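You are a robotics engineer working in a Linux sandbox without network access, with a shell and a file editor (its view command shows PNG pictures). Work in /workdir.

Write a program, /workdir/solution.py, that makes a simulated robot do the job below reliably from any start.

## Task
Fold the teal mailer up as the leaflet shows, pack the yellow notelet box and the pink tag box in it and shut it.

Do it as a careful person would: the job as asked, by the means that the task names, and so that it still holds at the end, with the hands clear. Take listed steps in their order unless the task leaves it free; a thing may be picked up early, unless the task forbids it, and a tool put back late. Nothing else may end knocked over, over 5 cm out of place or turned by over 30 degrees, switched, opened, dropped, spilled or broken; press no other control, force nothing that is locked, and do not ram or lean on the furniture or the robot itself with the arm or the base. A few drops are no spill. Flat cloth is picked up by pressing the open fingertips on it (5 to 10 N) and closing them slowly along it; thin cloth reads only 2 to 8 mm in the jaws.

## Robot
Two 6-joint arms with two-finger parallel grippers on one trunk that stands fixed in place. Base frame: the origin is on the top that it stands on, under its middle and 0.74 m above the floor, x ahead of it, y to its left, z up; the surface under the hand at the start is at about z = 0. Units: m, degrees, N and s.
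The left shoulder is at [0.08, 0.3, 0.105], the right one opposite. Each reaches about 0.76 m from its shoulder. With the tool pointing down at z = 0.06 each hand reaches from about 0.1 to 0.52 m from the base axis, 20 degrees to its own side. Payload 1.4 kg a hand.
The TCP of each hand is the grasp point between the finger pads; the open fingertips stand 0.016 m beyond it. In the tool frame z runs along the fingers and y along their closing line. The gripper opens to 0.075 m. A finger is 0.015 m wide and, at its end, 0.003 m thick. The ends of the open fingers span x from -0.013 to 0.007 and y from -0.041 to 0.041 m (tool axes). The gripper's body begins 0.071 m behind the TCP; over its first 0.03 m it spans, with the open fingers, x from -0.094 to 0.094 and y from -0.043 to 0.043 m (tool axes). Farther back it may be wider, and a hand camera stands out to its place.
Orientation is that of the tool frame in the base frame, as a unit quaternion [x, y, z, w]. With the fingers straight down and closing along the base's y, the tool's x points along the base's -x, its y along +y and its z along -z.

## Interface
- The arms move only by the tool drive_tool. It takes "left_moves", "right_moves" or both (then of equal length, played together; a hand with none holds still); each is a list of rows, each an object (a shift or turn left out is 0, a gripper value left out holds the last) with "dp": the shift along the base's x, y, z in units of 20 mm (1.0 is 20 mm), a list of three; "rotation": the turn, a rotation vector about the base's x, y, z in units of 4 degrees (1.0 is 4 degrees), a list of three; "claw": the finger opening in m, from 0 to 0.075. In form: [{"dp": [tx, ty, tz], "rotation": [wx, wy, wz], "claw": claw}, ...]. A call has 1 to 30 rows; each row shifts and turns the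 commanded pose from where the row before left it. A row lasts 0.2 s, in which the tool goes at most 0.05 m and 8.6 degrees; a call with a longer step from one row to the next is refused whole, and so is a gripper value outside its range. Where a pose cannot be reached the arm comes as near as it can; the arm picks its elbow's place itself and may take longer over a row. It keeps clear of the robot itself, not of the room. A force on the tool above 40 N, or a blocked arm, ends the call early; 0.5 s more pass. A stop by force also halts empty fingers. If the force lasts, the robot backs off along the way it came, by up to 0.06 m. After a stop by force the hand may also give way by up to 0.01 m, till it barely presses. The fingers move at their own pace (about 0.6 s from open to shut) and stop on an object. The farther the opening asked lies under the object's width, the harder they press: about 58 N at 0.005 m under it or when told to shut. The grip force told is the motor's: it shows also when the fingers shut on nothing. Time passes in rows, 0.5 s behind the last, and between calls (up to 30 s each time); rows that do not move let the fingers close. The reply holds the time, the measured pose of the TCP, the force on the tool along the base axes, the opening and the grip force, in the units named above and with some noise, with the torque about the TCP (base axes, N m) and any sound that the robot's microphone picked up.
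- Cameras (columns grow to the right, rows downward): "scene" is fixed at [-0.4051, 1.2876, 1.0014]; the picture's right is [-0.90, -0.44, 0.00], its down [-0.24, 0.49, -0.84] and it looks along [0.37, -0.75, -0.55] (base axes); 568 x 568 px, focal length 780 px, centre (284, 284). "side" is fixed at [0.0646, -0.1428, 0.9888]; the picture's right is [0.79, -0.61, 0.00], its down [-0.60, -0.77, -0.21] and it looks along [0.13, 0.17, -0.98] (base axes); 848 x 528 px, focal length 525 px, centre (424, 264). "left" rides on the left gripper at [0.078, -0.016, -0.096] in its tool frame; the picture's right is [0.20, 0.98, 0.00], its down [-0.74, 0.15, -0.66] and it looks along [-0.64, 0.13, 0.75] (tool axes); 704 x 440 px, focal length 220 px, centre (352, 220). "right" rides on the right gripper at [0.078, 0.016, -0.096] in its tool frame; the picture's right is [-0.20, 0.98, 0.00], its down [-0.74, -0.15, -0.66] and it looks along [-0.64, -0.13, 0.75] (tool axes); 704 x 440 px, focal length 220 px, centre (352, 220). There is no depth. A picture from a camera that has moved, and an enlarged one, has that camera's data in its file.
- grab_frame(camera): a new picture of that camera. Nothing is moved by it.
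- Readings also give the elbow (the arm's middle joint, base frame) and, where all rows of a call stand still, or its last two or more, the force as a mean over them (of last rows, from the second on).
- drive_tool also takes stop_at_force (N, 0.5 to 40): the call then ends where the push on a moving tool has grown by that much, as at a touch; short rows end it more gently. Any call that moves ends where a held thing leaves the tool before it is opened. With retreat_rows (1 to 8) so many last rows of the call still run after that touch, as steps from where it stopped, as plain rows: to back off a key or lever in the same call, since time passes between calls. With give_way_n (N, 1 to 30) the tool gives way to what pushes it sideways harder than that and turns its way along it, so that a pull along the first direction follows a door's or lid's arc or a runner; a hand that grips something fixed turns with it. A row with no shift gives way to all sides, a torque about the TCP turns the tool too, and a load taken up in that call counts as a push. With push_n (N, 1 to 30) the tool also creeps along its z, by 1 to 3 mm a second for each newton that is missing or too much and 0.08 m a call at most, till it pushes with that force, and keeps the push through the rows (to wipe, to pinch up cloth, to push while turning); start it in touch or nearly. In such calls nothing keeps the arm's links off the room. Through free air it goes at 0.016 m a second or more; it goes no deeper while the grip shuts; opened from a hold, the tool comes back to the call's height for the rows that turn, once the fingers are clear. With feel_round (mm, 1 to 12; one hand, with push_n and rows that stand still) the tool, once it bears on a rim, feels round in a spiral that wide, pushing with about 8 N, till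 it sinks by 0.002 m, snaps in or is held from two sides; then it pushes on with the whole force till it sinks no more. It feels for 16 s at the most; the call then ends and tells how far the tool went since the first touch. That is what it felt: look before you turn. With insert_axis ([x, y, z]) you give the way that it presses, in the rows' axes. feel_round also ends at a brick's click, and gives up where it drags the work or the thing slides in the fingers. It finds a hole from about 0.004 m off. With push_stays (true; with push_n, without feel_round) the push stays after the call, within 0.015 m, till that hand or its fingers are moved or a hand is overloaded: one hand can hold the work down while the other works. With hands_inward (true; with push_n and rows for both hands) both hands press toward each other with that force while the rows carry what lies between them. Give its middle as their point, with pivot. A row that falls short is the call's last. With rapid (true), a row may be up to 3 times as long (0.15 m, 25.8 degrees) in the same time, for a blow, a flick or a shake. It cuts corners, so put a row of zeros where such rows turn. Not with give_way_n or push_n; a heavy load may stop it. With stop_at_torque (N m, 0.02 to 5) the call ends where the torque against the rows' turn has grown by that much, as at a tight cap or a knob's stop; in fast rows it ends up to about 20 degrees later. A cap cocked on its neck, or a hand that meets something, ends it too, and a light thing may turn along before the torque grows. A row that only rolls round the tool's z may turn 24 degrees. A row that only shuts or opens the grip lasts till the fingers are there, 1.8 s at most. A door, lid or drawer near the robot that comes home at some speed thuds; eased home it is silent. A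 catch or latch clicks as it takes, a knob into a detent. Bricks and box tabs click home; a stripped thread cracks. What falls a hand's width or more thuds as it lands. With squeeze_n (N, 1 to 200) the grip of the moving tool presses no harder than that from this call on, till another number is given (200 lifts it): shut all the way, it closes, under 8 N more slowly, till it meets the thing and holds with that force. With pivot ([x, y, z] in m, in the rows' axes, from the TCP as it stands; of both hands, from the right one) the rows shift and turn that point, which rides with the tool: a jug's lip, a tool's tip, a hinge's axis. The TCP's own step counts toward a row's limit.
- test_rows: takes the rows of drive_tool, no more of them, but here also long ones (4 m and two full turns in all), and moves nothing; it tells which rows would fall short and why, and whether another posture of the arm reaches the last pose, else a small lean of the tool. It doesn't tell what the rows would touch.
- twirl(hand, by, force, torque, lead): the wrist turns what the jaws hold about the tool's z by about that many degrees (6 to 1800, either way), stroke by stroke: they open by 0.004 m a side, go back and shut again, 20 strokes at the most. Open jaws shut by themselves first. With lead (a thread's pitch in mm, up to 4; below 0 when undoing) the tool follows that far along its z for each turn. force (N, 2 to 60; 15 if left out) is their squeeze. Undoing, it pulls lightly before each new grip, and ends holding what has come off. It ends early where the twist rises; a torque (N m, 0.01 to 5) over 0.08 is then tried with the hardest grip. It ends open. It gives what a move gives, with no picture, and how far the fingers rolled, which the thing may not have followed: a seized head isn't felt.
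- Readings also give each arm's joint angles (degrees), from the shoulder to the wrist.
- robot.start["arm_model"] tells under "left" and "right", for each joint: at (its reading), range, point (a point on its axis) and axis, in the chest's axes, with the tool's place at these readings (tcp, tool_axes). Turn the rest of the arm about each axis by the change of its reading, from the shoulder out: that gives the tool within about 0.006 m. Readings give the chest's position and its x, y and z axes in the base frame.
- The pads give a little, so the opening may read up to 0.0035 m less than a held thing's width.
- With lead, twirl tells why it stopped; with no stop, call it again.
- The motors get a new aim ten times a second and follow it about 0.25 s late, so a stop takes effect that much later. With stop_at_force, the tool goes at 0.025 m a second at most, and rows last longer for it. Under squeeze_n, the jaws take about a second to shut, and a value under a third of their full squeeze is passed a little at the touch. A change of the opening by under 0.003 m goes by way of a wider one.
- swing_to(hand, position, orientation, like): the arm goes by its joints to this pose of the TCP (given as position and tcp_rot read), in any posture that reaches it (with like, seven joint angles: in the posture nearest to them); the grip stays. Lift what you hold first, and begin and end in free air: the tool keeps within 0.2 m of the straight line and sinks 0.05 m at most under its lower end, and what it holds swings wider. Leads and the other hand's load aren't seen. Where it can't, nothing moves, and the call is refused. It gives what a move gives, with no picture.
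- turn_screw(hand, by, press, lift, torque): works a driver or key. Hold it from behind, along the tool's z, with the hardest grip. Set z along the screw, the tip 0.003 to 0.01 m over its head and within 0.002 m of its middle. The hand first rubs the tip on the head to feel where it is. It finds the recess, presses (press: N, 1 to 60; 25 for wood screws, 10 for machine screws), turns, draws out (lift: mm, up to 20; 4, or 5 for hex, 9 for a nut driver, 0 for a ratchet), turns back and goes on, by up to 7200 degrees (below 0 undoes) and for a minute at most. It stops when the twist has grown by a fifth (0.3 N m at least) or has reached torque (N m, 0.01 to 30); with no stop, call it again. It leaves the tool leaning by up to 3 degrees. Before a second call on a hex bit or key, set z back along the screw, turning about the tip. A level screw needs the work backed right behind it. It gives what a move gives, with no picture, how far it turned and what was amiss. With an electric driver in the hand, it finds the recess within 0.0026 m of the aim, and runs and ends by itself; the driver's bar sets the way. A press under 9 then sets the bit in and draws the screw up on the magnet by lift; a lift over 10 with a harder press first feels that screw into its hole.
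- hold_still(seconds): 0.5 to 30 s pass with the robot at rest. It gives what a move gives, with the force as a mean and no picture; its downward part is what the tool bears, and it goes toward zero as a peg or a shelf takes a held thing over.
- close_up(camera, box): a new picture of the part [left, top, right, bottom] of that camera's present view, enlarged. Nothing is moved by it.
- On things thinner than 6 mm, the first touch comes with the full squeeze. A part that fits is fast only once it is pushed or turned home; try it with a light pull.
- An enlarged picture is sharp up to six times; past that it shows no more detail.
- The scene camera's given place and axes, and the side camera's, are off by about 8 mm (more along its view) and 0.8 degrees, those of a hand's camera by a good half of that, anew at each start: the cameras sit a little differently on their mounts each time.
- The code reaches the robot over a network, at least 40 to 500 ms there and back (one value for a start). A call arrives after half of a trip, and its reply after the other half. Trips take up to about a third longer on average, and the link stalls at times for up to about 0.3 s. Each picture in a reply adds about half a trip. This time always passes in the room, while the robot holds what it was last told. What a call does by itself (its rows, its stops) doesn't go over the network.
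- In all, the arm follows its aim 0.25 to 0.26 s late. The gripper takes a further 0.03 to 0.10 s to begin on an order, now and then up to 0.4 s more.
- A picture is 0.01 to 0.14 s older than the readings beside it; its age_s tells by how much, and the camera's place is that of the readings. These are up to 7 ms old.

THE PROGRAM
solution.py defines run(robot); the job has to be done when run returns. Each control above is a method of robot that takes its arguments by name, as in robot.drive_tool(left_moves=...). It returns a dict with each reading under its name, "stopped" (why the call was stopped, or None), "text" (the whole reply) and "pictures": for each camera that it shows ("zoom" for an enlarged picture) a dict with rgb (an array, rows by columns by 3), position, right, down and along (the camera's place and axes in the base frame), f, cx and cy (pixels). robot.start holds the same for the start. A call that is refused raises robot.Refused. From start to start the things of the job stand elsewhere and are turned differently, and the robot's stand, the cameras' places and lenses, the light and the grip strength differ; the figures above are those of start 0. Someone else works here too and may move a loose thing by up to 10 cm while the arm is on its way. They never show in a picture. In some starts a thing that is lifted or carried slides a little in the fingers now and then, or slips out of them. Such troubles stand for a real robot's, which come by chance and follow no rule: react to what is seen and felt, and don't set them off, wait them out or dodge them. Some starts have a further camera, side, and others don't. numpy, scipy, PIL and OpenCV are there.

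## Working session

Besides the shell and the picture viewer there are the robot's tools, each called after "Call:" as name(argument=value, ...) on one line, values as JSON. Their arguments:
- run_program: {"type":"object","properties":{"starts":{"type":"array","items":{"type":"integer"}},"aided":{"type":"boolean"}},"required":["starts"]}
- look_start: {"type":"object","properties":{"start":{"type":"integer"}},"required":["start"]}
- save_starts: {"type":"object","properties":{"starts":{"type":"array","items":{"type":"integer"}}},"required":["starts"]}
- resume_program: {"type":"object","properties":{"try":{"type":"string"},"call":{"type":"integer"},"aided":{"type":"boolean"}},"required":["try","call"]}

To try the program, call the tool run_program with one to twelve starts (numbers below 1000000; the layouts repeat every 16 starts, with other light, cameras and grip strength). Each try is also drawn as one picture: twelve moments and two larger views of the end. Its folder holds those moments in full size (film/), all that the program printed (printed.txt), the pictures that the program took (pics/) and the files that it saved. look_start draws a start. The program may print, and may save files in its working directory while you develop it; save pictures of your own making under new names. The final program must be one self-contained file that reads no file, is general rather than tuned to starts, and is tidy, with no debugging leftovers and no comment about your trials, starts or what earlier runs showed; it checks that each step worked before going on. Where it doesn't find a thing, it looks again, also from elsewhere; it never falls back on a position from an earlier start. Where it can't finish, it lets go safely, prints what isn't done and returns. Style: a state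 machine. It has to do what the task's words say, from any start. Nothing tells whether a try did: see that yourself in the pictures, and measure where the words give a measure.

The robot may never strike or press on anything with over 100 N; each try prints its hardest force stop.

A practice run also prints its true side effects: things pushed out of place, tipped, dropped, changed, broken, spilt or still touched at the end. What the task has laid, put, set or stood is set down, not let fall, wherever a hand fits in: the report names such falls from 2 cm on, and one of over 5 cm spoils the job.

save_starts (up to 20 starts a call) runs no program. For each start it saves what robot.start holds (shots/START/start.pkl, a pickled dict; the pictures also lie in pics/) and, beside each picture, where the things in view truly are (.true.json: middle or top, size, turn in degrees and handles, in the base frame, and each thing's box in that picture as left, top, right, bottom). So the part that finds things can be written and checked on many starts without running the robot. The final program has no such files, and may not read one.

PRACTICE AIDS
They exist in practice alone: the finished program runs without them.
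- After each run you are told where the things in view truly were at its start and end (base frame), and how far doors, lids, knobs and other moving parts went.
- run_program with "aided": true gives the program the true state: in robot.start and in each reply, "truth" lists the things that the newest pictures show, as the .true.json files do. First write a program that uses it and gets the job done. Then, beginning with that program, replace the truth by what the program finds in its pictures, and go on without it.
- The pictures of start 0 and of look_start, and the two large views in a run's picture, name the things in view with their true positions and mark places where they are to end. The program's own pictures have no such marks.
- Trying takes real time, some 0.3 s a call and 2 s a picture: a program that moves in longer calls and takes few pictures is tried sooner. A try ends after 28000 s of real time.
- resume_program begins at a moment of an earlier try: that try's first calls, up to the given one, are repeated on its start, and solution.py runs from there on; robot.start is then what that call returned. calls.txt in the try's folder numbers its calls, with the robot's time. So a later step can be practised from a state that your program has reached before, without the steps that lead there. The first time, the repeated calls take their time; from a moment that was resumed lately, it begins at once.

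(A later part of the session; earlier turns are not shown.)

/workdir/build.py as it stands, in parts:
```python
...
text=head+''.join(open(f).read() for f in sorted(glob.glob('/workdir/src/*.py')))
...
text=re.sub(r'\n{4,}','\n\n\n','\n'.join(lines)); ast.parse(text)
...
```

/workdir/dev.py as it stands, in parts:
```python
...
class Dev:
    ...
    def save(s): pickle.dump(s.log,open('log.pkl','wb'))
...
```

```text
truly, parts that move: teal mailer left inner wall turns from 90 (shut) to 0 (open) degrees: 0 at the start, 0 to 109.7 on the way, 94.3 at the end; teal mailer left wall top turns from 90 (shut) to 0 (open) degrees: 0 at the start, -0.1 to 88.9 on the way, 85 at the end; teal mailer left back ear turns from 90 (shut) to 0 (open) degrees: 0 at the start, 0 to 172 on the way, 89.5 at the end; teal mailer left outer wall turns from 90 (shut) to 0 (open) degrees: -0 at the start, -0 to 90.5 on the way, 89.5 at the end; teal mailer left lid wing turns from 90 (shut) to 0 (open) degrees: 0 at the start, 0 to 172 on the way, 103.2 at the end; teal mailer left front ear turns from 90 (shut) to 0 (open) degrees: -0 at the start, -25.9 to 162.4 on the way, 89.5 at the end; teal mailer right inner wall turns from 90 (shut) to 0 (open) degrees: 0 at the start, 0 to 112.9 on the way, 97.5 at the end; teal mailer right lid wing turns from 90 (shut) to 0 (open) degrees: 0 at the start, 0 to 172 on the way, 103.2 at the end
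The mailer is folded, packed and shut.

start 148: the program ran to its end; ended at 1790 s after 582 calls; force stops 0; side effects: none; picture: runs/090_start148/film.png
truly, at the start (base frame, m): teal mailer middle [0.16, -0.071, 0.002], turned 89.0 degrees; yellow notelet box middle [0.015, -0.45, 0.009], turned 138.0 degrees; teal mailer inside top [0.156, -0.071, 0.003], turned 89.0 degrees; pink tag box middle [0.126, 0.421, 0.009], turned -177.0 degrees; teal mailer left front ear middle [0.242, -0.183, 0.002], turned to -0.0 degrees (shut 90.0, open 0.0); teal mailer left inner wall middle [0.156, -0.253, 0.002], turned to 0.0 degrees (shut 90.0, open 0.0); teal mailer left wall top middle [0.157, -0.221, 0.002], turned to 0.0 degrees (shut 90.0, open 0.0); teal mailer left outer wall middle [0.157, -0.189, 0.002], turned to -0.0 degrees (shut 90.0, open 0.0); teal mailer front wall middle [0.245, -0.073, 0.002], turned to 0.0 degrees (shut 90.0, open 0.0); teal mailer left back ear middle [0.073, -0.179, 0.002], turned to 0.0 degrees (shut 90.0, open 0.0); teal mailer right front ear middle [0.246, 0.037, 0.002], turned to -0.0 degrees (shut 90.0, open 0.0); teal mailer right inner wall middle [0.164, 0.11, 0.002], turned to 0.0 degrees (shut 90.0, open 0.0); teal mailer back wall middle [0.074, -0.07, 0.002], turned to -0.0 degrees (shut 90.0, open 0.0); teal mailer right wall top middle [0.163, 0.078, 0.002], turned to 0.0 degrees (shut 90.0, open 0.0); teal mailer right outer wall middle [0.162, 0.046, 0.002], turned to -0.0 degrees (shut 90.0, open 0.0); teal mailer left lid wing middle [-0.013, -0.166, 0.002], turned to 0.0 degrees (shut 90.0, open 0.0)
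truly, at the end (base frame, m): teal mailer middle [0.267, 0.001, 0.002], turned -85.0 degrees; yellow notelet box middle [0.266, 0.004, 0.012], turned -85.0 degrees; teal mailer inside top [0.271, 0.001, 0.003], turned -85.0 degrees; pink tag box middle [0.267, 0.0, 0.029], turned 94.0 degrees; teal mailer left wall top middle [0.259, 0.086, 0.06], turned to 88.1 degrees (shut 90.0, open 0.0); teal mailer right wall top middle [0.275, -0.084, 0.06], turned to 87.0 degrees (shut 90.0, open 0.0); teal mailer left outer wall middle [0.259, 0.089, 0.031], turned to 89.5 degrees (shut 90.0, open 0.0); teal mailer left back ear middle [0.291, 0.089, 0.03], turned to 89.5 degrees (shut 90.0, open 0.0); teal mailer left inner wall middle [0.259, 0.082, 0.031], turned to 91.2 degrees (shut 90.0, open 0.0); teal mailer right outer wall middle [0.275, -0.087, 0.031], turned to 89.5 degrees (shut 90.0, open 0.0); teal mailer right front ear middle [0.244, -0.087, 0.029], turned to 89.5 degrees (shut 90.0, open 0.0); teal mailer left front ear middle [0.228, 0.083, 0.029], turned to 89.5 degrees (shut 90.0, open 0.0); teal mailer left lid wing middle [0.262, 0.073, 0.037], turned to 102.8 degrees (shut 90.0, open 0.0); teal mailer right inner wall middle [0.274, -0.08, 0.031], turned to 92.3 degrees (shut 90.0, open 0.0); teal mailer right lid wing middle [0.276, -0.071, 0.037], turned to 102.8 degrees (shut 90.0, open 0.0); teal mailer right back ear middle [0.307, -0.081, 0.03], turned to 89.5 degrees (shut 90.0, open 0.0)
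truly, parts that move: teal mailer left front ear turns from 90 (shut) to 0 (open) degrees: -0 at the start, -27.9 to 163.5 on the way, 89.5 at the end; teal mailer left inner wall turns from 90 (shut) to 0 (open) degrees: 0 at the start, -0.1 to 109.9 on the way, 91.2 at the end; teal mailer left wall top turns from 90 (shut) to 0 (open) degrees: 0 at the start, -0.1 to 90.9 on the way, 88.1 at the end; teal mailer left outer wall turns from 90 (shut) to 0 (open) degrees: -0 at the start, -0 to 90.5 on the way, 89.5 at the end; teal mailer front wall turns from 90 (shut) to 0 (open) degrees: 0 at the start, 0 to 146.9 on the way, 91.3 at the end; teal mailer left back ear turns from 90 (shut) to 0 (open) degrees: 0 at the start, 0 to 172 on the way, 89.5 at the end; teal mailer right front ear turns from 90 (shut) to 0 (open) degrees: -0 at the start, -27.9 to 162.6 on the way, 89.5 at the end; teal mailer right inner wall turns from 90 (shut) to 0 (open) degrees: 0 at the start, 0 to 109.7 on the way, 92.3 at the end
The mailer is folded, packed and shut.

start 149: the program ran to its end; ended at 1432 s after 532 calls; force stops 0; side effects: none; picture: runs/090_start149/film.png
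truly, at the start (base frame, m): teal mailer middle [0.251, 0.12, 0.002], turned 88.0 degrees; yellow notelet box middle [0.057, -0.12, 0.009], turned -180.0 degrees; teal mailer inside top [0.247, 0.121, 0.003], turned 88.0 degrees; pink tag box middle [0.144, 0.426, 0.009], turned -110.0 degrees; teal mailer left inner wall middle [0.244, -0.061, 0.002], turned to 0.0 degrees (shut 90.0, open 0.0); teal mailer left wall top middle [0.245, -0.029, 0.002], turned to 0.0 degrees (shut 90.0, open 0.0); teal mailer left front ear middle [0.331, 0.007, 0.002], turned to -0.0 degrees (shut 90.0, open 0.0); teal mailer right inner wall middle [0.259, 0.302, 0.002], turned to 0.0 degrees (shut 90.0, open 0.0); teal mailer right lid wing middle [0.085, 0.225, 0.002], turned to 0.0 degrees (shut 90.0, open 0.0); teal mailer left outer wall middle [0.247, 0.003, 0.002], turned to -0.0 degrees (shut 90.0, open 0.0); teal mailer right back ear middle [0.172, 0.234, 0.002], turned to 0.0 degrees (shut 90.0, open 0.0); teal mailer right wall top middle [0.257, 0.27, 0.002], turned to 0.0 degrees (shut 90.0, open 0.0); second type tray middle [0.145, 0.35, -0.202], turned 90.0 degrees; teal mailer right outer wall middle [0.256, 0.238, 0.002], turned to -0.0 degrees (shut 90.0, open 0.0); teal mailer left back ear middle [0.163, 0.014, 0.002], turned to 0.0 degrees (shut 90.0, open 0.0); teal mailer front wall middle [0.336, 0.117, 0.002], turned to 0.0 degrees (shut 90.0, open 0.0)
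truly, at the end (base frame, m): teal mailer middle [0.288, 0.003, 0.002], turned -85.0 degrees; yellow notelet box middle [0.29, 0.001, 0.012], turned -85.0 degrees; teal mailer inside top [0.292, 0.003, 0.003], turned -85.0 degrees; pink tag box middle [0.289, 0.004, 0.029], turned 95.0 degrees; teal mailer left wall top middle [0.281, 0.088, 0.06], turned to 87.0 degrees (shut 90.0, open 0.0); teal mailer right wall top middle [0.295, -0.082, 0.06], turned to 82.6 degrees (shut 90.0, open 0.0); teal mailer left outer wall middle [0.28, 0.091, 0.031], turned to 89.5 degrees (shut 90.0, open 0.0); teal mailer left inner wall middle [0.281, 0.084, 0.031], turned to 92.3 degrees (shut 90.0, open 0.0); teal mailer left back ear middle [0.313, 0.09, 0.03], turned to 89.5 degrees (shut 90.0, open 0.0); teal mailer left front ear middle [0.25, 0.085, 0.029], turned to 89.5 degrees (shut 90.0, open 0.0); teal mailer right outer wall middle [0.295, -0.085, 0.031], turned to 89.6 degrees (shut 90.0, open 0.0); teal mailer left lid wing middle [0.284, 0.075, 0.037], turned to 103.2 degrees (shut 90.0, open 0.0); teal mailer right front ear middle [0.264, -0.084, 0.029], turned to 89.5 degrees (shut 90.0, open 0.0); teal mailer right inner wall middle [0.294, -0.078, 0.032], turned to 96.6 degrees (shut 90.0, open 0.0); teal mailer right lid wing middle [0.296, -0.069, 0.037], turned to 103.1 degrees (shut 90.0, open 0.0); teal mailer right back ear middle [0.327, -0.079, 0.03], turned to 89.5 degrees (shut 90.0, open 0.0)
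truly, parts that move: teal mailer left inner wall turns from 90 (shut) to 0 (open) degrees: 0 at the start, -0.1 to 111.9 on the way, 92.3 at the end; teal mailer left wall top turns from 90 (shut) to 0 (open) degrees: 0 at the start, -0.2 to 89.8 on the way, 87 at the end; teal mailer left front ear turns from 90 (shut) to 0 (open) degrees: -0 at the start, -28.2 to 167 on the way, 89.5 at the end; teal mailer right inner wall turns from 90 (shut) to 0 (open) degrees: 0 at the start, 0 to 112.1 on the way, 96.6 at the end; teal mailer right lid wing turns from 90 (shut) to 0 (open) degrees: 0 at the start, 0 to 172 on the way, 103.1 at the end; teal mailer left outer wall turns from 90 (shut) to 0 (open) degrees: -0 at the start, -0 to 90.6 on the way, 89.5 at the end; teal mailer right back ear turns from 90 (shut) to 0 (open) degrees: 0 at the start, 0 to 172 on the way, 89.5 at the end; teal mailer right wall top turns from 90 (shut) to 0 (open) degrees: 0 at the start, 0 to 98.6 on the way, 82.6 at the end
The mailer is folded, packed and shut.

start 150: the program ran to its end; ended at 1287 s after 404 calls; force stops 0; side effects: none; picture: runs/090_start150/film.png
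truly, at the start (base frame, m): teal mailer middle [0.148, 0.029, 0.002], turned -102.0 degrees; yellow notelet box middle [0.258, 0.342, 0.009], turned -118.0 degrees; teal mailer inside top [0.152, 0.028, 0.003], turned -102.0 degrees; pink tag box middle [0.237, -0.314, 0.009], turned 84.0 degrees; teal mailer left lid wing middle [0.335, 0.09, 0.002], turned to 0.0 degrees (shut 90.0, open 0.0); teal mailer right lid wing middle [0.295, -0.102, 0.002], turned to 0.0 degrees (shut 90.0, open 0.0); teal mailer left back ear middle [0.253, 0.119, 0.002], turned to 0.0 degrees (shut 90.0, open 0.0); teal mailer left inner wall middle [0.185, 0.206, 0.002], turned to 0.0 degrees (shut 90.0, open 0.0); teal mailer left wall top middle [0.179, 0.175, 0.002], turned to 0.0 degrees (shut 90.0, open 0.0); teal mailer left outer wall middle [0.172, 0.144, 0.002], turned to -0.0 degrees (shut 90.0, open 0.0); teal mailer tuck flap middle [0.393, -0.022, 0.002], turned to -0.0 degrees (shut 90.0, open 0.0); teal mailer right back ear middle [0.208, -0.096, 0.002], turned to 0.0 degrees (shut 90.0, open 0.0); mailer leaflet middle [0.556, 0.011, 0.133], turned -80.0 degrees; teal mailer lid middle [0.314, -0.006, 0.002], turned to -0.0 degrees (shut 90.0, open 0.0); teal mailer right inner wall middle [0.111, -0.149, 0.002], turned to 0.0 degrees (shut 90.0, open 0.0); teal mailer back wall middle [0.232, 0.011, 0.002], turned to -0.0 degrees (shut 90.0, open 0.0)
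truly, at the end (base frame, m): teal mailer middle [0.293, -0.004, 0.002], turned -79.0 degrees; yellow notelet box middle [0.287, -0.005, 0.012], turned 100.0 degrees; teal mailer inside top [0.297, -0.003, 0.003], turned -79.0 degrees; pink tag box middle [0.293, -0.005, 0.029], turned -79.0 degrees; teal mailer right wall top middle [0.31, -0.087, 0.06], turned to 82.9 degrees (shut 90.0, open 0.0); teal mailer left wall top middle [0.276, 0.08, 0.06], turned to 85.1 degrees (shut 90.0, open 0.0); teal mailer right outer wall middle [0.31, -0.09, 0.031], turned to 89.6 degrees (shut 90.0, open 0.0); teal mailer left outer wall middle [0.276, 0.083, 0.031], turned to 89.5 degrees (shut 90.0, open 0.0); teal mailer left back ear middle [0.308, 0.086, 0.03], turned to 89.5 degrees (shut 90.0, open 0.0); teal mailer right inner wall middle [0.309, -0.083, 0.032], turned to 96.4 degrees (shut 90.0, open 0.0); teal mailer left inner wall middle [0.277, 0.076, 0.032], turned to 94.2 degrees (shut 90.0, open 0.0); teal mailer right lid wing middle [0.309, -0.074, 0.037], turned to 103.1 degrees (shut 90.0, open 0.0); teal mailer left front ear middle [0.246, 0.074, 0.029], turned to 89.5 degrees (shut 90.0, open 0.0); teal mailer left lid wing middle [0.281, 0.068, 0.037], turned to 103.2 degrees (shut 90.0, open 0.0); teal mailer right back ear middle [0.341, -0.081, 0.03], turned to 89.5 degrees (shut 90.0, open 0.0); teal mailer lid middle [0.295, -0.003, 0.057], turned to 93.0 degrees (shut 90.0, open 0.0)
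truly, parts that move: teal mailer left lid wing turns from 90 (shut) to 0 (open) degrees: 0 at the start, 0 to 172 on the way, 103.2 at the end; teal mailer right lid wing turns from 90 (shut) to 0 (open) degrees: 0 at the start, 0 to 172 on the way, 103.1 at the end; teal mailer left back ear turns from 90 (shut) to 0 (open) degrees: 0 at the start, 0 to 172 on the way, 89.5 at the end; teal mailer left inner wall turns from 90 (shut) to 0 (open) degrees: 0 at the start, 0 to 113.9 on the way, 94.2 at the end; teal mailer left wall top turns from 90 (shut) to 0 (open) degrees: 0 at the start, 0 to 89.8 on the way, 85.1 at the end; teal mailer left outer wall turns from 90 (shut) to 0 (open) degrees: -0 at the start, -0 to 90.6 on the way, 89.5 at the end; teal mailer tuck flap turns from 90 (shut) to 0 (open) degrees: -0 at the start, -0 to 115.8 on the way, 86.4 at the end; teal mailer right back ear turns from 90 (shut) to 0 (open) degrees: 0 at the start, 0 to 172 on the way, 89.5 at the end
The mailer is folded, packed and shut.

start 154: the program ran to its end; ended at 1820 s after 606 calls; force stops 0; side effects: none; picture: runs/090_start154/film.png
truly, at the start (base frame, m): teal mailer middle [0.437, -0.261, 0.002], turned 4.0 degrees; yellow notelet box middle [0.225, -0.18, 0.009], turned -131.0 degrees; teal mailer inside top [0.437, -0.257, 0.003], turned 4.0 degrees; pink tag box middle [0.779, -0.107, 0.009], turned -55.0 degrees; teal mailer front wall middle [0.442, -0.346, 0.002], turned to 0.0 degrees (shut 90.0, open 0.0); teal mailer left outer wall middle [0.32, -0.268, 0.002], turned to -0.0 degrees (shut 90.0, open 0.0); teal mailer left front ear middle [0.332, -0.352, 0.002], turned to -0.0 degrees (shut 90.0, open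 0.0); mailer leaflet middle [0.503, 0.178, 0.133], turned 8.0 degrees; teal mailer left wall top middle [0.287, -0.27, 0.002], turned to 0.0 degrees (shut 90.0, open 0.0); teal mailer back wall middle [0.431, -0.175, 0.002], turned to -0.0 degrees (shut 90.0, open 0.0); teal mailer left back ear middle [0.322, -0.183, 0.002], turned to 0.0 degrees (shut 90.0, open 0.0); teal mailer left inner wall middle [0.256, -0.272, 0.002], turned to 0.0 degrees (shut 90.0, open 0.0); teal mailer right front ear middle [0.552, -0.338, 0.002], turned to -0.0 degrees (shut 90.0, open 0.0); teal mailer right outer wall middle [0.554, -0.253, 0.002], turned to -0.0 degrees (shut 90.0, open 0.0); teal mailer right back ear middle [0.541, -0.17, 0.002], turned to 0.0 degrees (shut 90.0, open 0.0); teal mailer right wall top middle [0.586, -0.251, 0.002], turned to 0.0 degrees (shut 90.0, open 0.0)
truly, at the end (base frame, m): teal mailer middle [0.256, -0.014, 0.002], turned -82.0 degrees; yellow notelet box middle [0.253, -0.012, 0.012], turned -84.0 degrees; pink tag box middle [0.253, -0.013, 0.029], turned 96.0 degrees; teal mailer right wall top middle [0.268, -0.098, 0.06], turned to 86.6 degrees (shut 90.0, open 0.0); teal mailer right outer wall middle [0.268, -0.102, 0.031], turned to 89.5 degrees (shut 90.0, open 0.0); teal mailer right front ear middle [0.237, -0.102, 0.029], turned to 89.5 degrees (shut 90.0, open 0.0); teal mailer right inner wall middle [0.267, -0.095, 0.031], turned to 92.6 degrees (shut 90.0, open 0.0); teal mailer left wall top middle [0.245, 0.071, 0.06], turned to 88.5 degrees (shut 90.0, open 0.0); teal mailer right back ear middle [0.299, -0.094, 0.03], turned to 89.5 degrees (shut 90.0, open 0.0); teal mailer right lid wing middle [0.268, -0.085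, 0.037], turned to 103.1 degrees (shut 90.0, open 0.0); teal mailer left back ear middle [0.277, 0.075, 0.03], turned to 89.5 degrees (shut 90.0, open 0.0); teal mailer left outer wall middle [0.245, 0.074, 0.031], turned to 89.5 degrees (shut 90.0, open 0.0); teal mailer left inner wall middle [0.246, 0.067, 0.031], turned to 90.8 degrees (shut 90.0, open 0.0); teal mailer left lid wing middle [0.249, 0.058, 0.037], turned to 103.2 degrees (shut 90.0, open 0.0); mailer leaflet middle [0.536, 0.304, 0.133], turned -14.0 degrees; teal mailer left front ear middle [0.215, 0.066, 0.029], turned to 89.5 degrees (shut 90.0, open 0.0)
truly, parts that move: teal mailer front wall turns from 90 (shut) to 0 (open) degrees: 0 at the start, 0 to 146.4 on the way, 91.3 at the end; teal mailer left outer wall turns from 90 (shut) to 0 (open) degrees: -0 at the start, -2 to 90.5 on the way, 89.5 at the end; teal mailer left front ear turns from 90 (shut) to 0 (open) degrees: -0 at the start, -27.9 to 163.4 on the way, 89.5 at the end; teal mailer left wall top turns from 90 (shut) to 0 (open) degrees: 0 at the start, -0.4 to 90.7 on the way, 88.5 at the end; teal mailer back wall turns from 90 (shut) to 0 (open) degrees: -0 at the start, -0.2 to 89.3 on the way, 89.3 at the end; teal mailer left back ear turns from 90 (shut) to 0 (open) degrees: 0 at the start, 0 to 172 on the way, 89.5 at the end; teal mailer left inner wall turns from 90 (shut) to 0 (open) degrees: 0 at the start, -0.3 to 112 on the way, 90.8 at the end; teal mailer right front ear turns from 90 (shut) to 0 (open) degrees: -0 at the start, -27.9 to 168 on the way, 89.5 at the end
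the right hand cannot reach
The mailer is folded, packed and shut.
```

```bash
cd /workdir && cmp solution.py sol_090.py && echo same && ls runs | tail -15 && ls runs/090_start154 runs/090_start154/film && cat runs/090_start154/printed.txt | head -50; echo ----; cat runs/090_start140/printed.txt | head -50
```

```text
same
088_start138
089_start122
089_start138
090_start140
090_start141
090_start142
090_start143
090_start144
090_start145
090_start146
090_start147
090_start148
090_start149
090_start150
090_start154
runs/090_start154:
calls.txt
film
film.png
pics
printed.txt
solution.py

runs/090_start154/film:
00_0s.png
01_43s.png
02_91s.png
03_161s.png
04_266s.png
05_411s.png
06_644s.png
07_885s.png
08_1150s.png
09_1349s.png
10_1580s.png
11_1820s.png
the right hand cannot reach
The mailer is folded, packed and shut.
----
front_ear: stopped in row 19 (left hand): the force on the tool passed its limit at 40 N (the readings are from after the stop); the commanded pose is now the measured one
side_wall: the right strip did not roll over the ears
assess: the mailer cannot be made out
search: the mailer cannot be made out
search: the mailer cannot be made out
search: the mailer cannot be made out
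Not done: the back wall is not folded; the left outer wall is not folded; the right outer wall is not folded; the yellow notelet box is not packed; the pink tag box is not packed; the lid is not shut.
```

View /workdir/runs/090_start154/film.png

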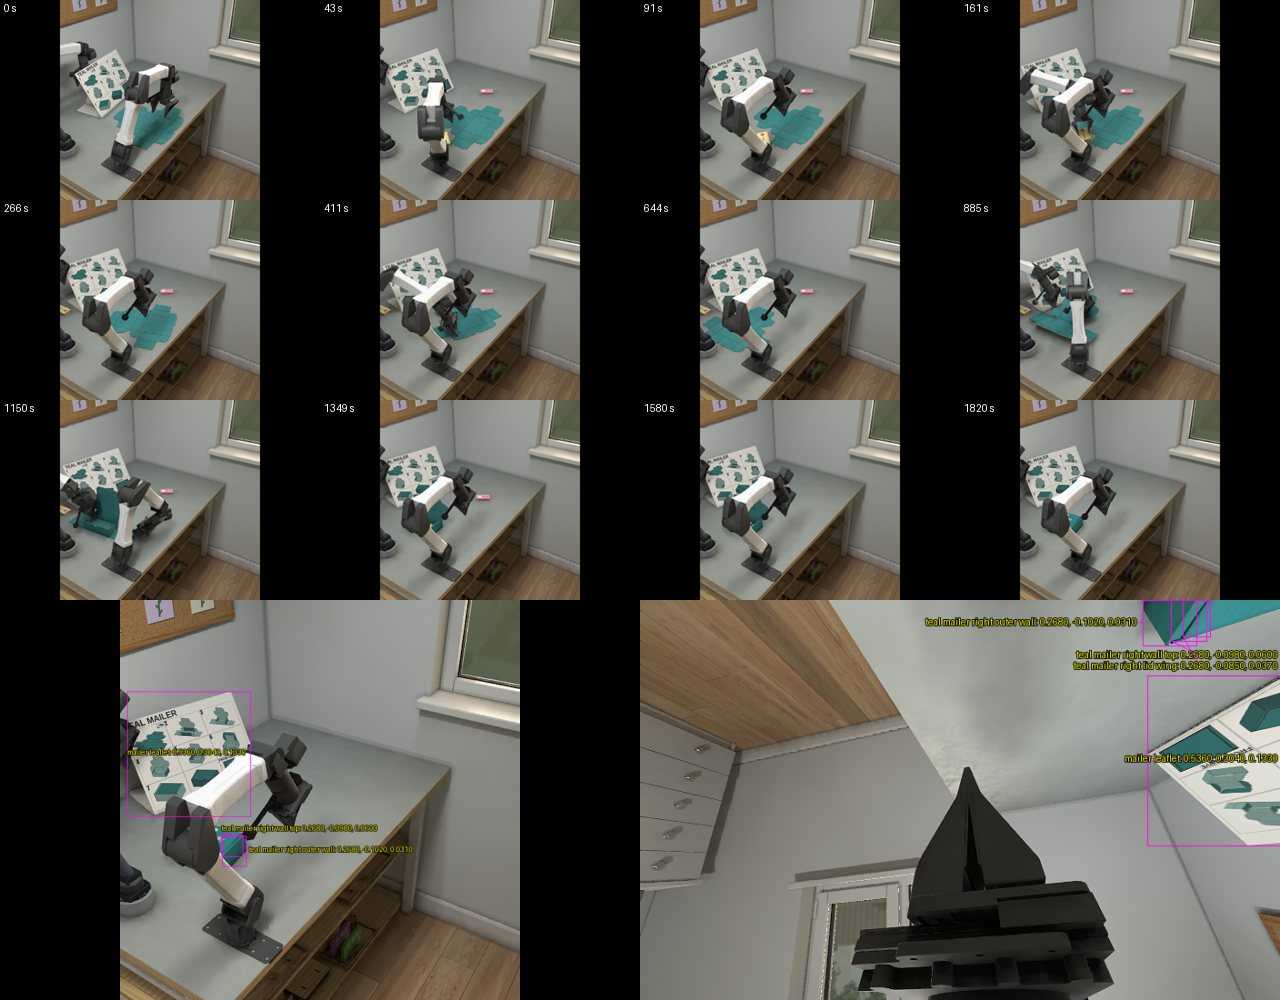

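View /workdir/runs/090_start140/film.png

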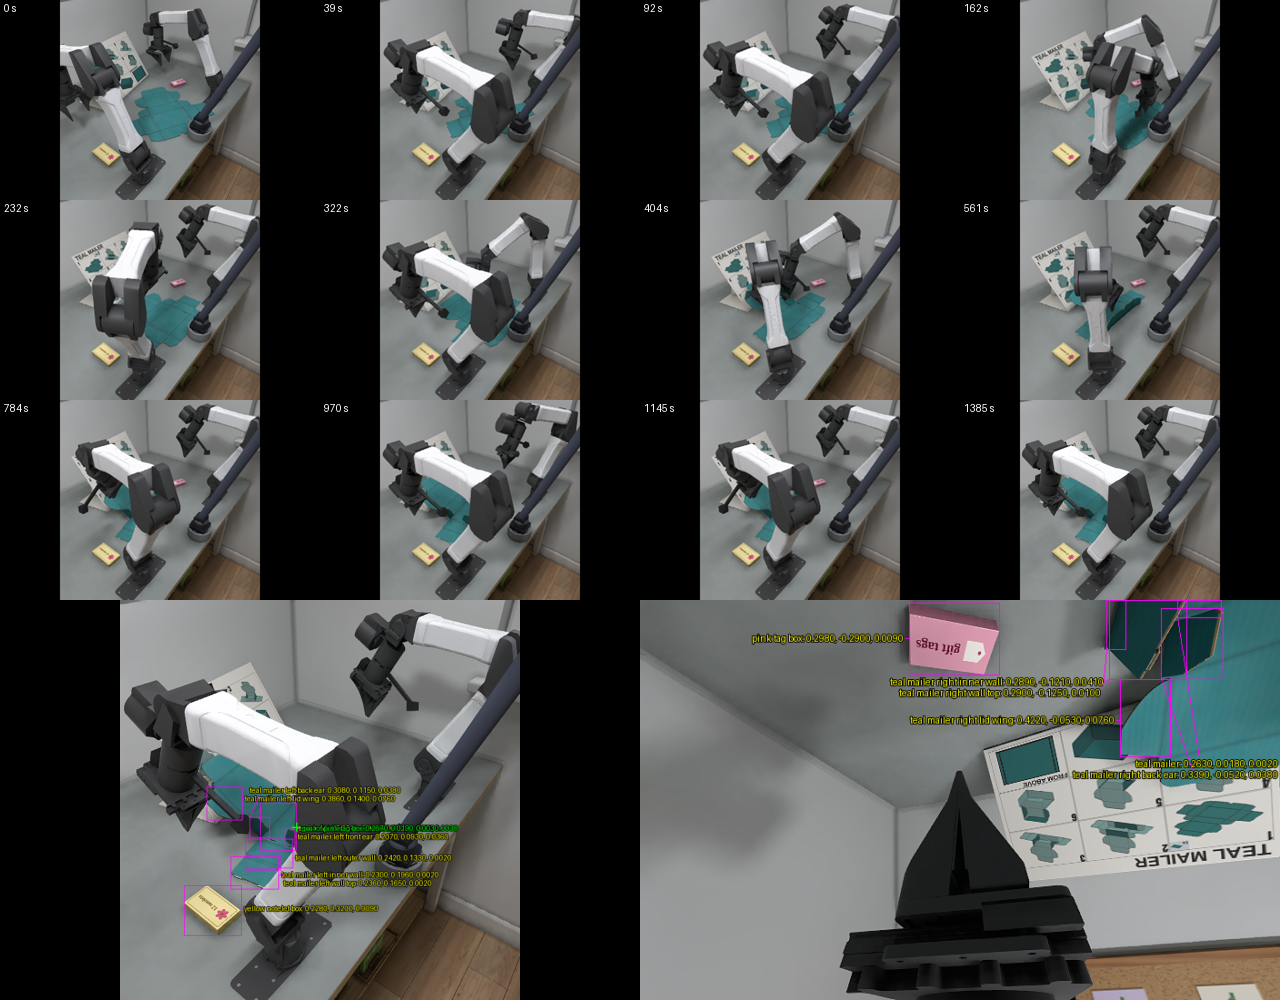

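```bash
cd /workdir && head -30 runs/090_start154/calls.txt | cut -c1-170; python3 - <<'E'
from PIL import Image, ImageDraw
import glob
ss=[141,142,143,144,145,146,147,148,149,150]
W=320
im=Image.new('RGB',(W*5,W*4))
for i,s in enumerate(ss):
    fs=sorted(glob.glob(f'runs/090_start{s}/film/*.png'))
    for j,f in enumerate((fs[0],fs[-1])):
        a=Image.open(f).convert('RGB').resize((W,W))
        ImageDraw.Draw(a).text((4,4),f'{s} {f.split("/")[-1]}',fill=(255,255,0))
        im.paste(a,((i%5)*W,((i//5)*2+j)*W))
im.save('check_090_first_last.png')
E
for s in 141 142 143 144 145 146 147 148 149 150; do echo "== $s"; cat runs/090_start$s/printed.txt; echo; done
```

```text
1 1.5 s swing_to
2 3.0 s swing_to
3 3.1 s grab_frame
4 3.3 s grab_frame
5 7.9 s drive_tool
6 8.1 s grab_frame
7 12.7 s drive_tool
8 12.8 s grab_frame
9 17.1 s drive_tool
10 20.9 s drive_tool
11 21.1 s grab_frame
12 23.9 s drive_tool
13 24.1 s grab_frame
14 28.3 s drive_tool
15 29.8 s drive_tool
16 30.0 s grab_frame
17 34.6 s drive_tool
18 34.7 s grab_frame
19 39.0 s drive_tool
20 42.9 s drive_tool
21 43.0 s grab_frame
22 45.2 s drive_tool
23 45.3 s grab_frame
24 49.4 s drive_tool
25 65.3 s drive_tool
26 65.5 s grab_frame
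27 68.9 s drive_tool
28 69.0 s grab_frame
29 71.2 s drive_tool
30 71.4 s grab_frame
== 141
the left hand lost its grip
The mailer is folded, packed and shut.

== 142
the left hand finds no table there
The mailer is folded, packed and shut.

== 143
The mailer is folded, packed and shut.

== 144
The mailer is folded, packed and shut.

== 145
side_wall: stopped in row 2 (left hand): the force on the tool passed its limit at 40 N (the readings are from after the stop); the commanded pose is now the measured one
The mailer is folded, packed and shut.

== 146
The mailer is folded, packed and shut.

== 147
The mailer is folded, packed and shut.

== 148
The mailer is folded, packed and shut.

== 149
The mailer is folded, packed and shut.

== 150
The mailer is folded, packed and shut.
```

View /workdir/check_090_first_last.png

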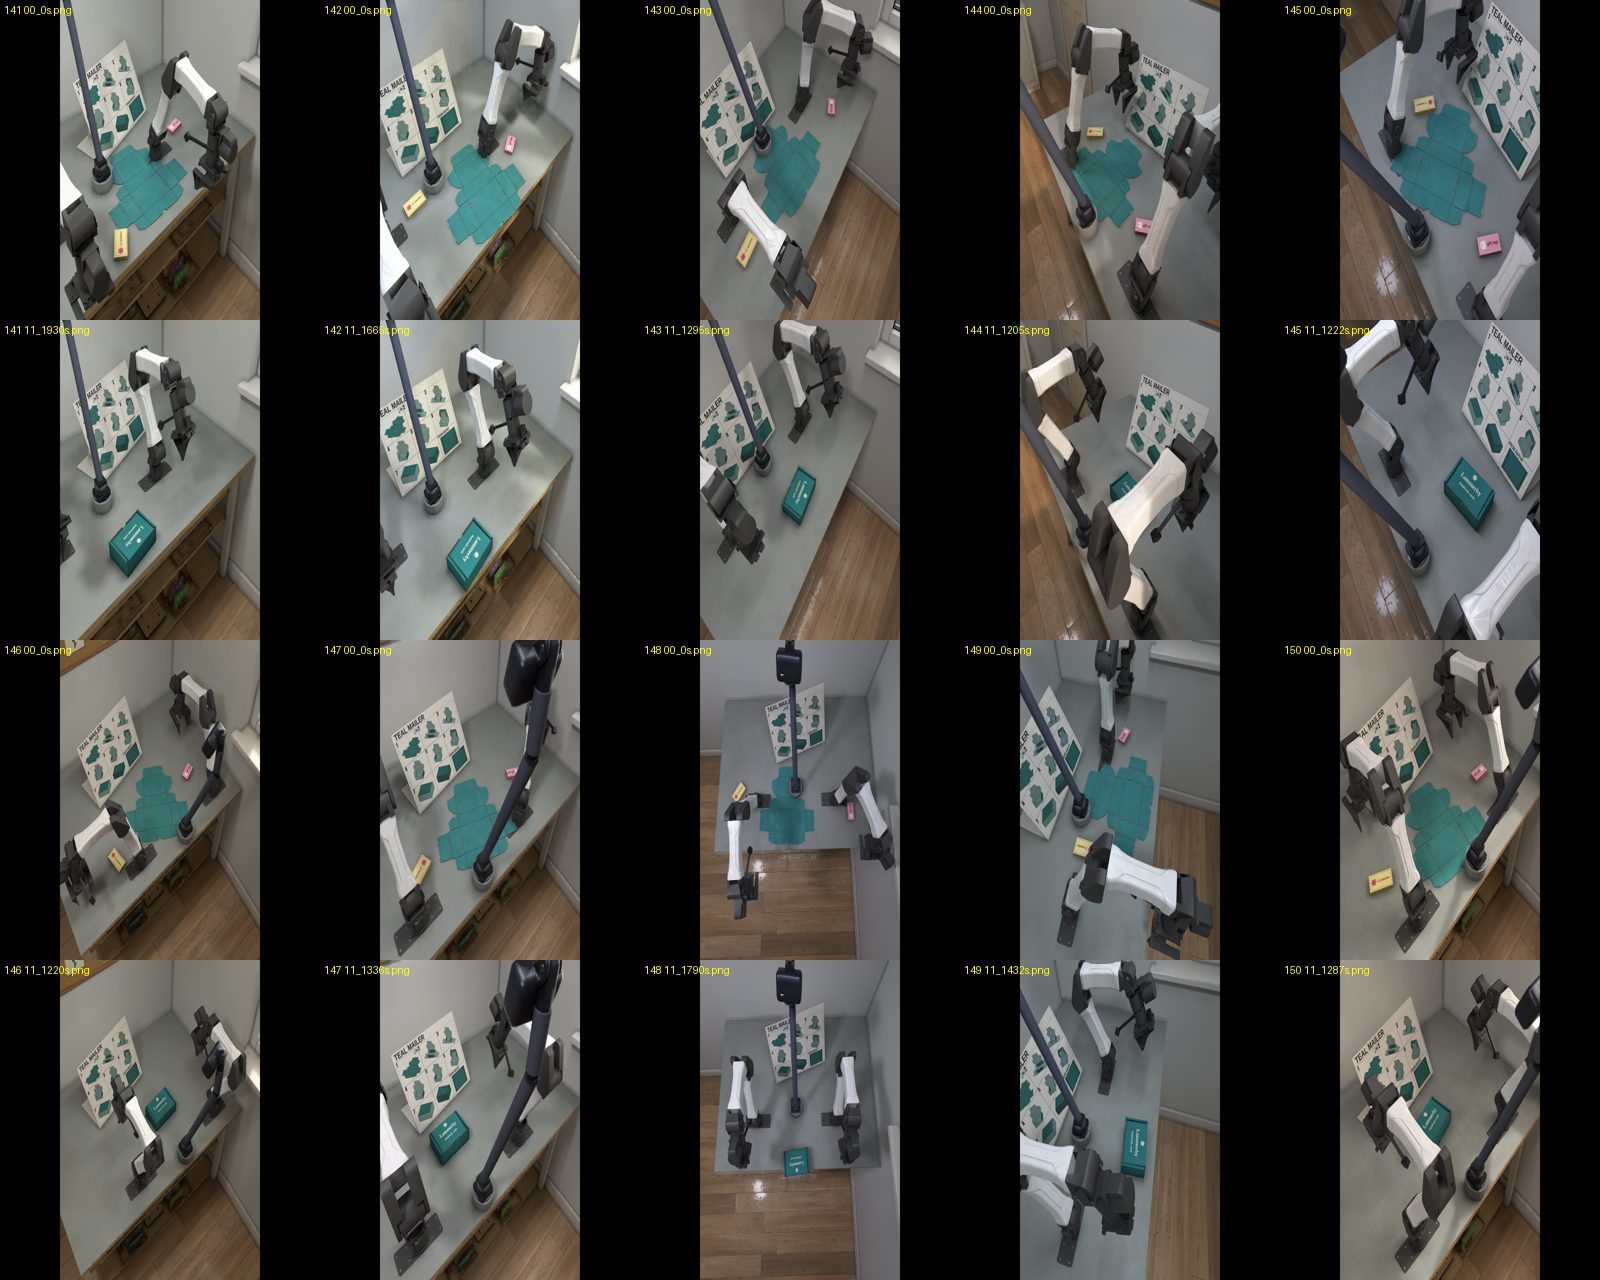

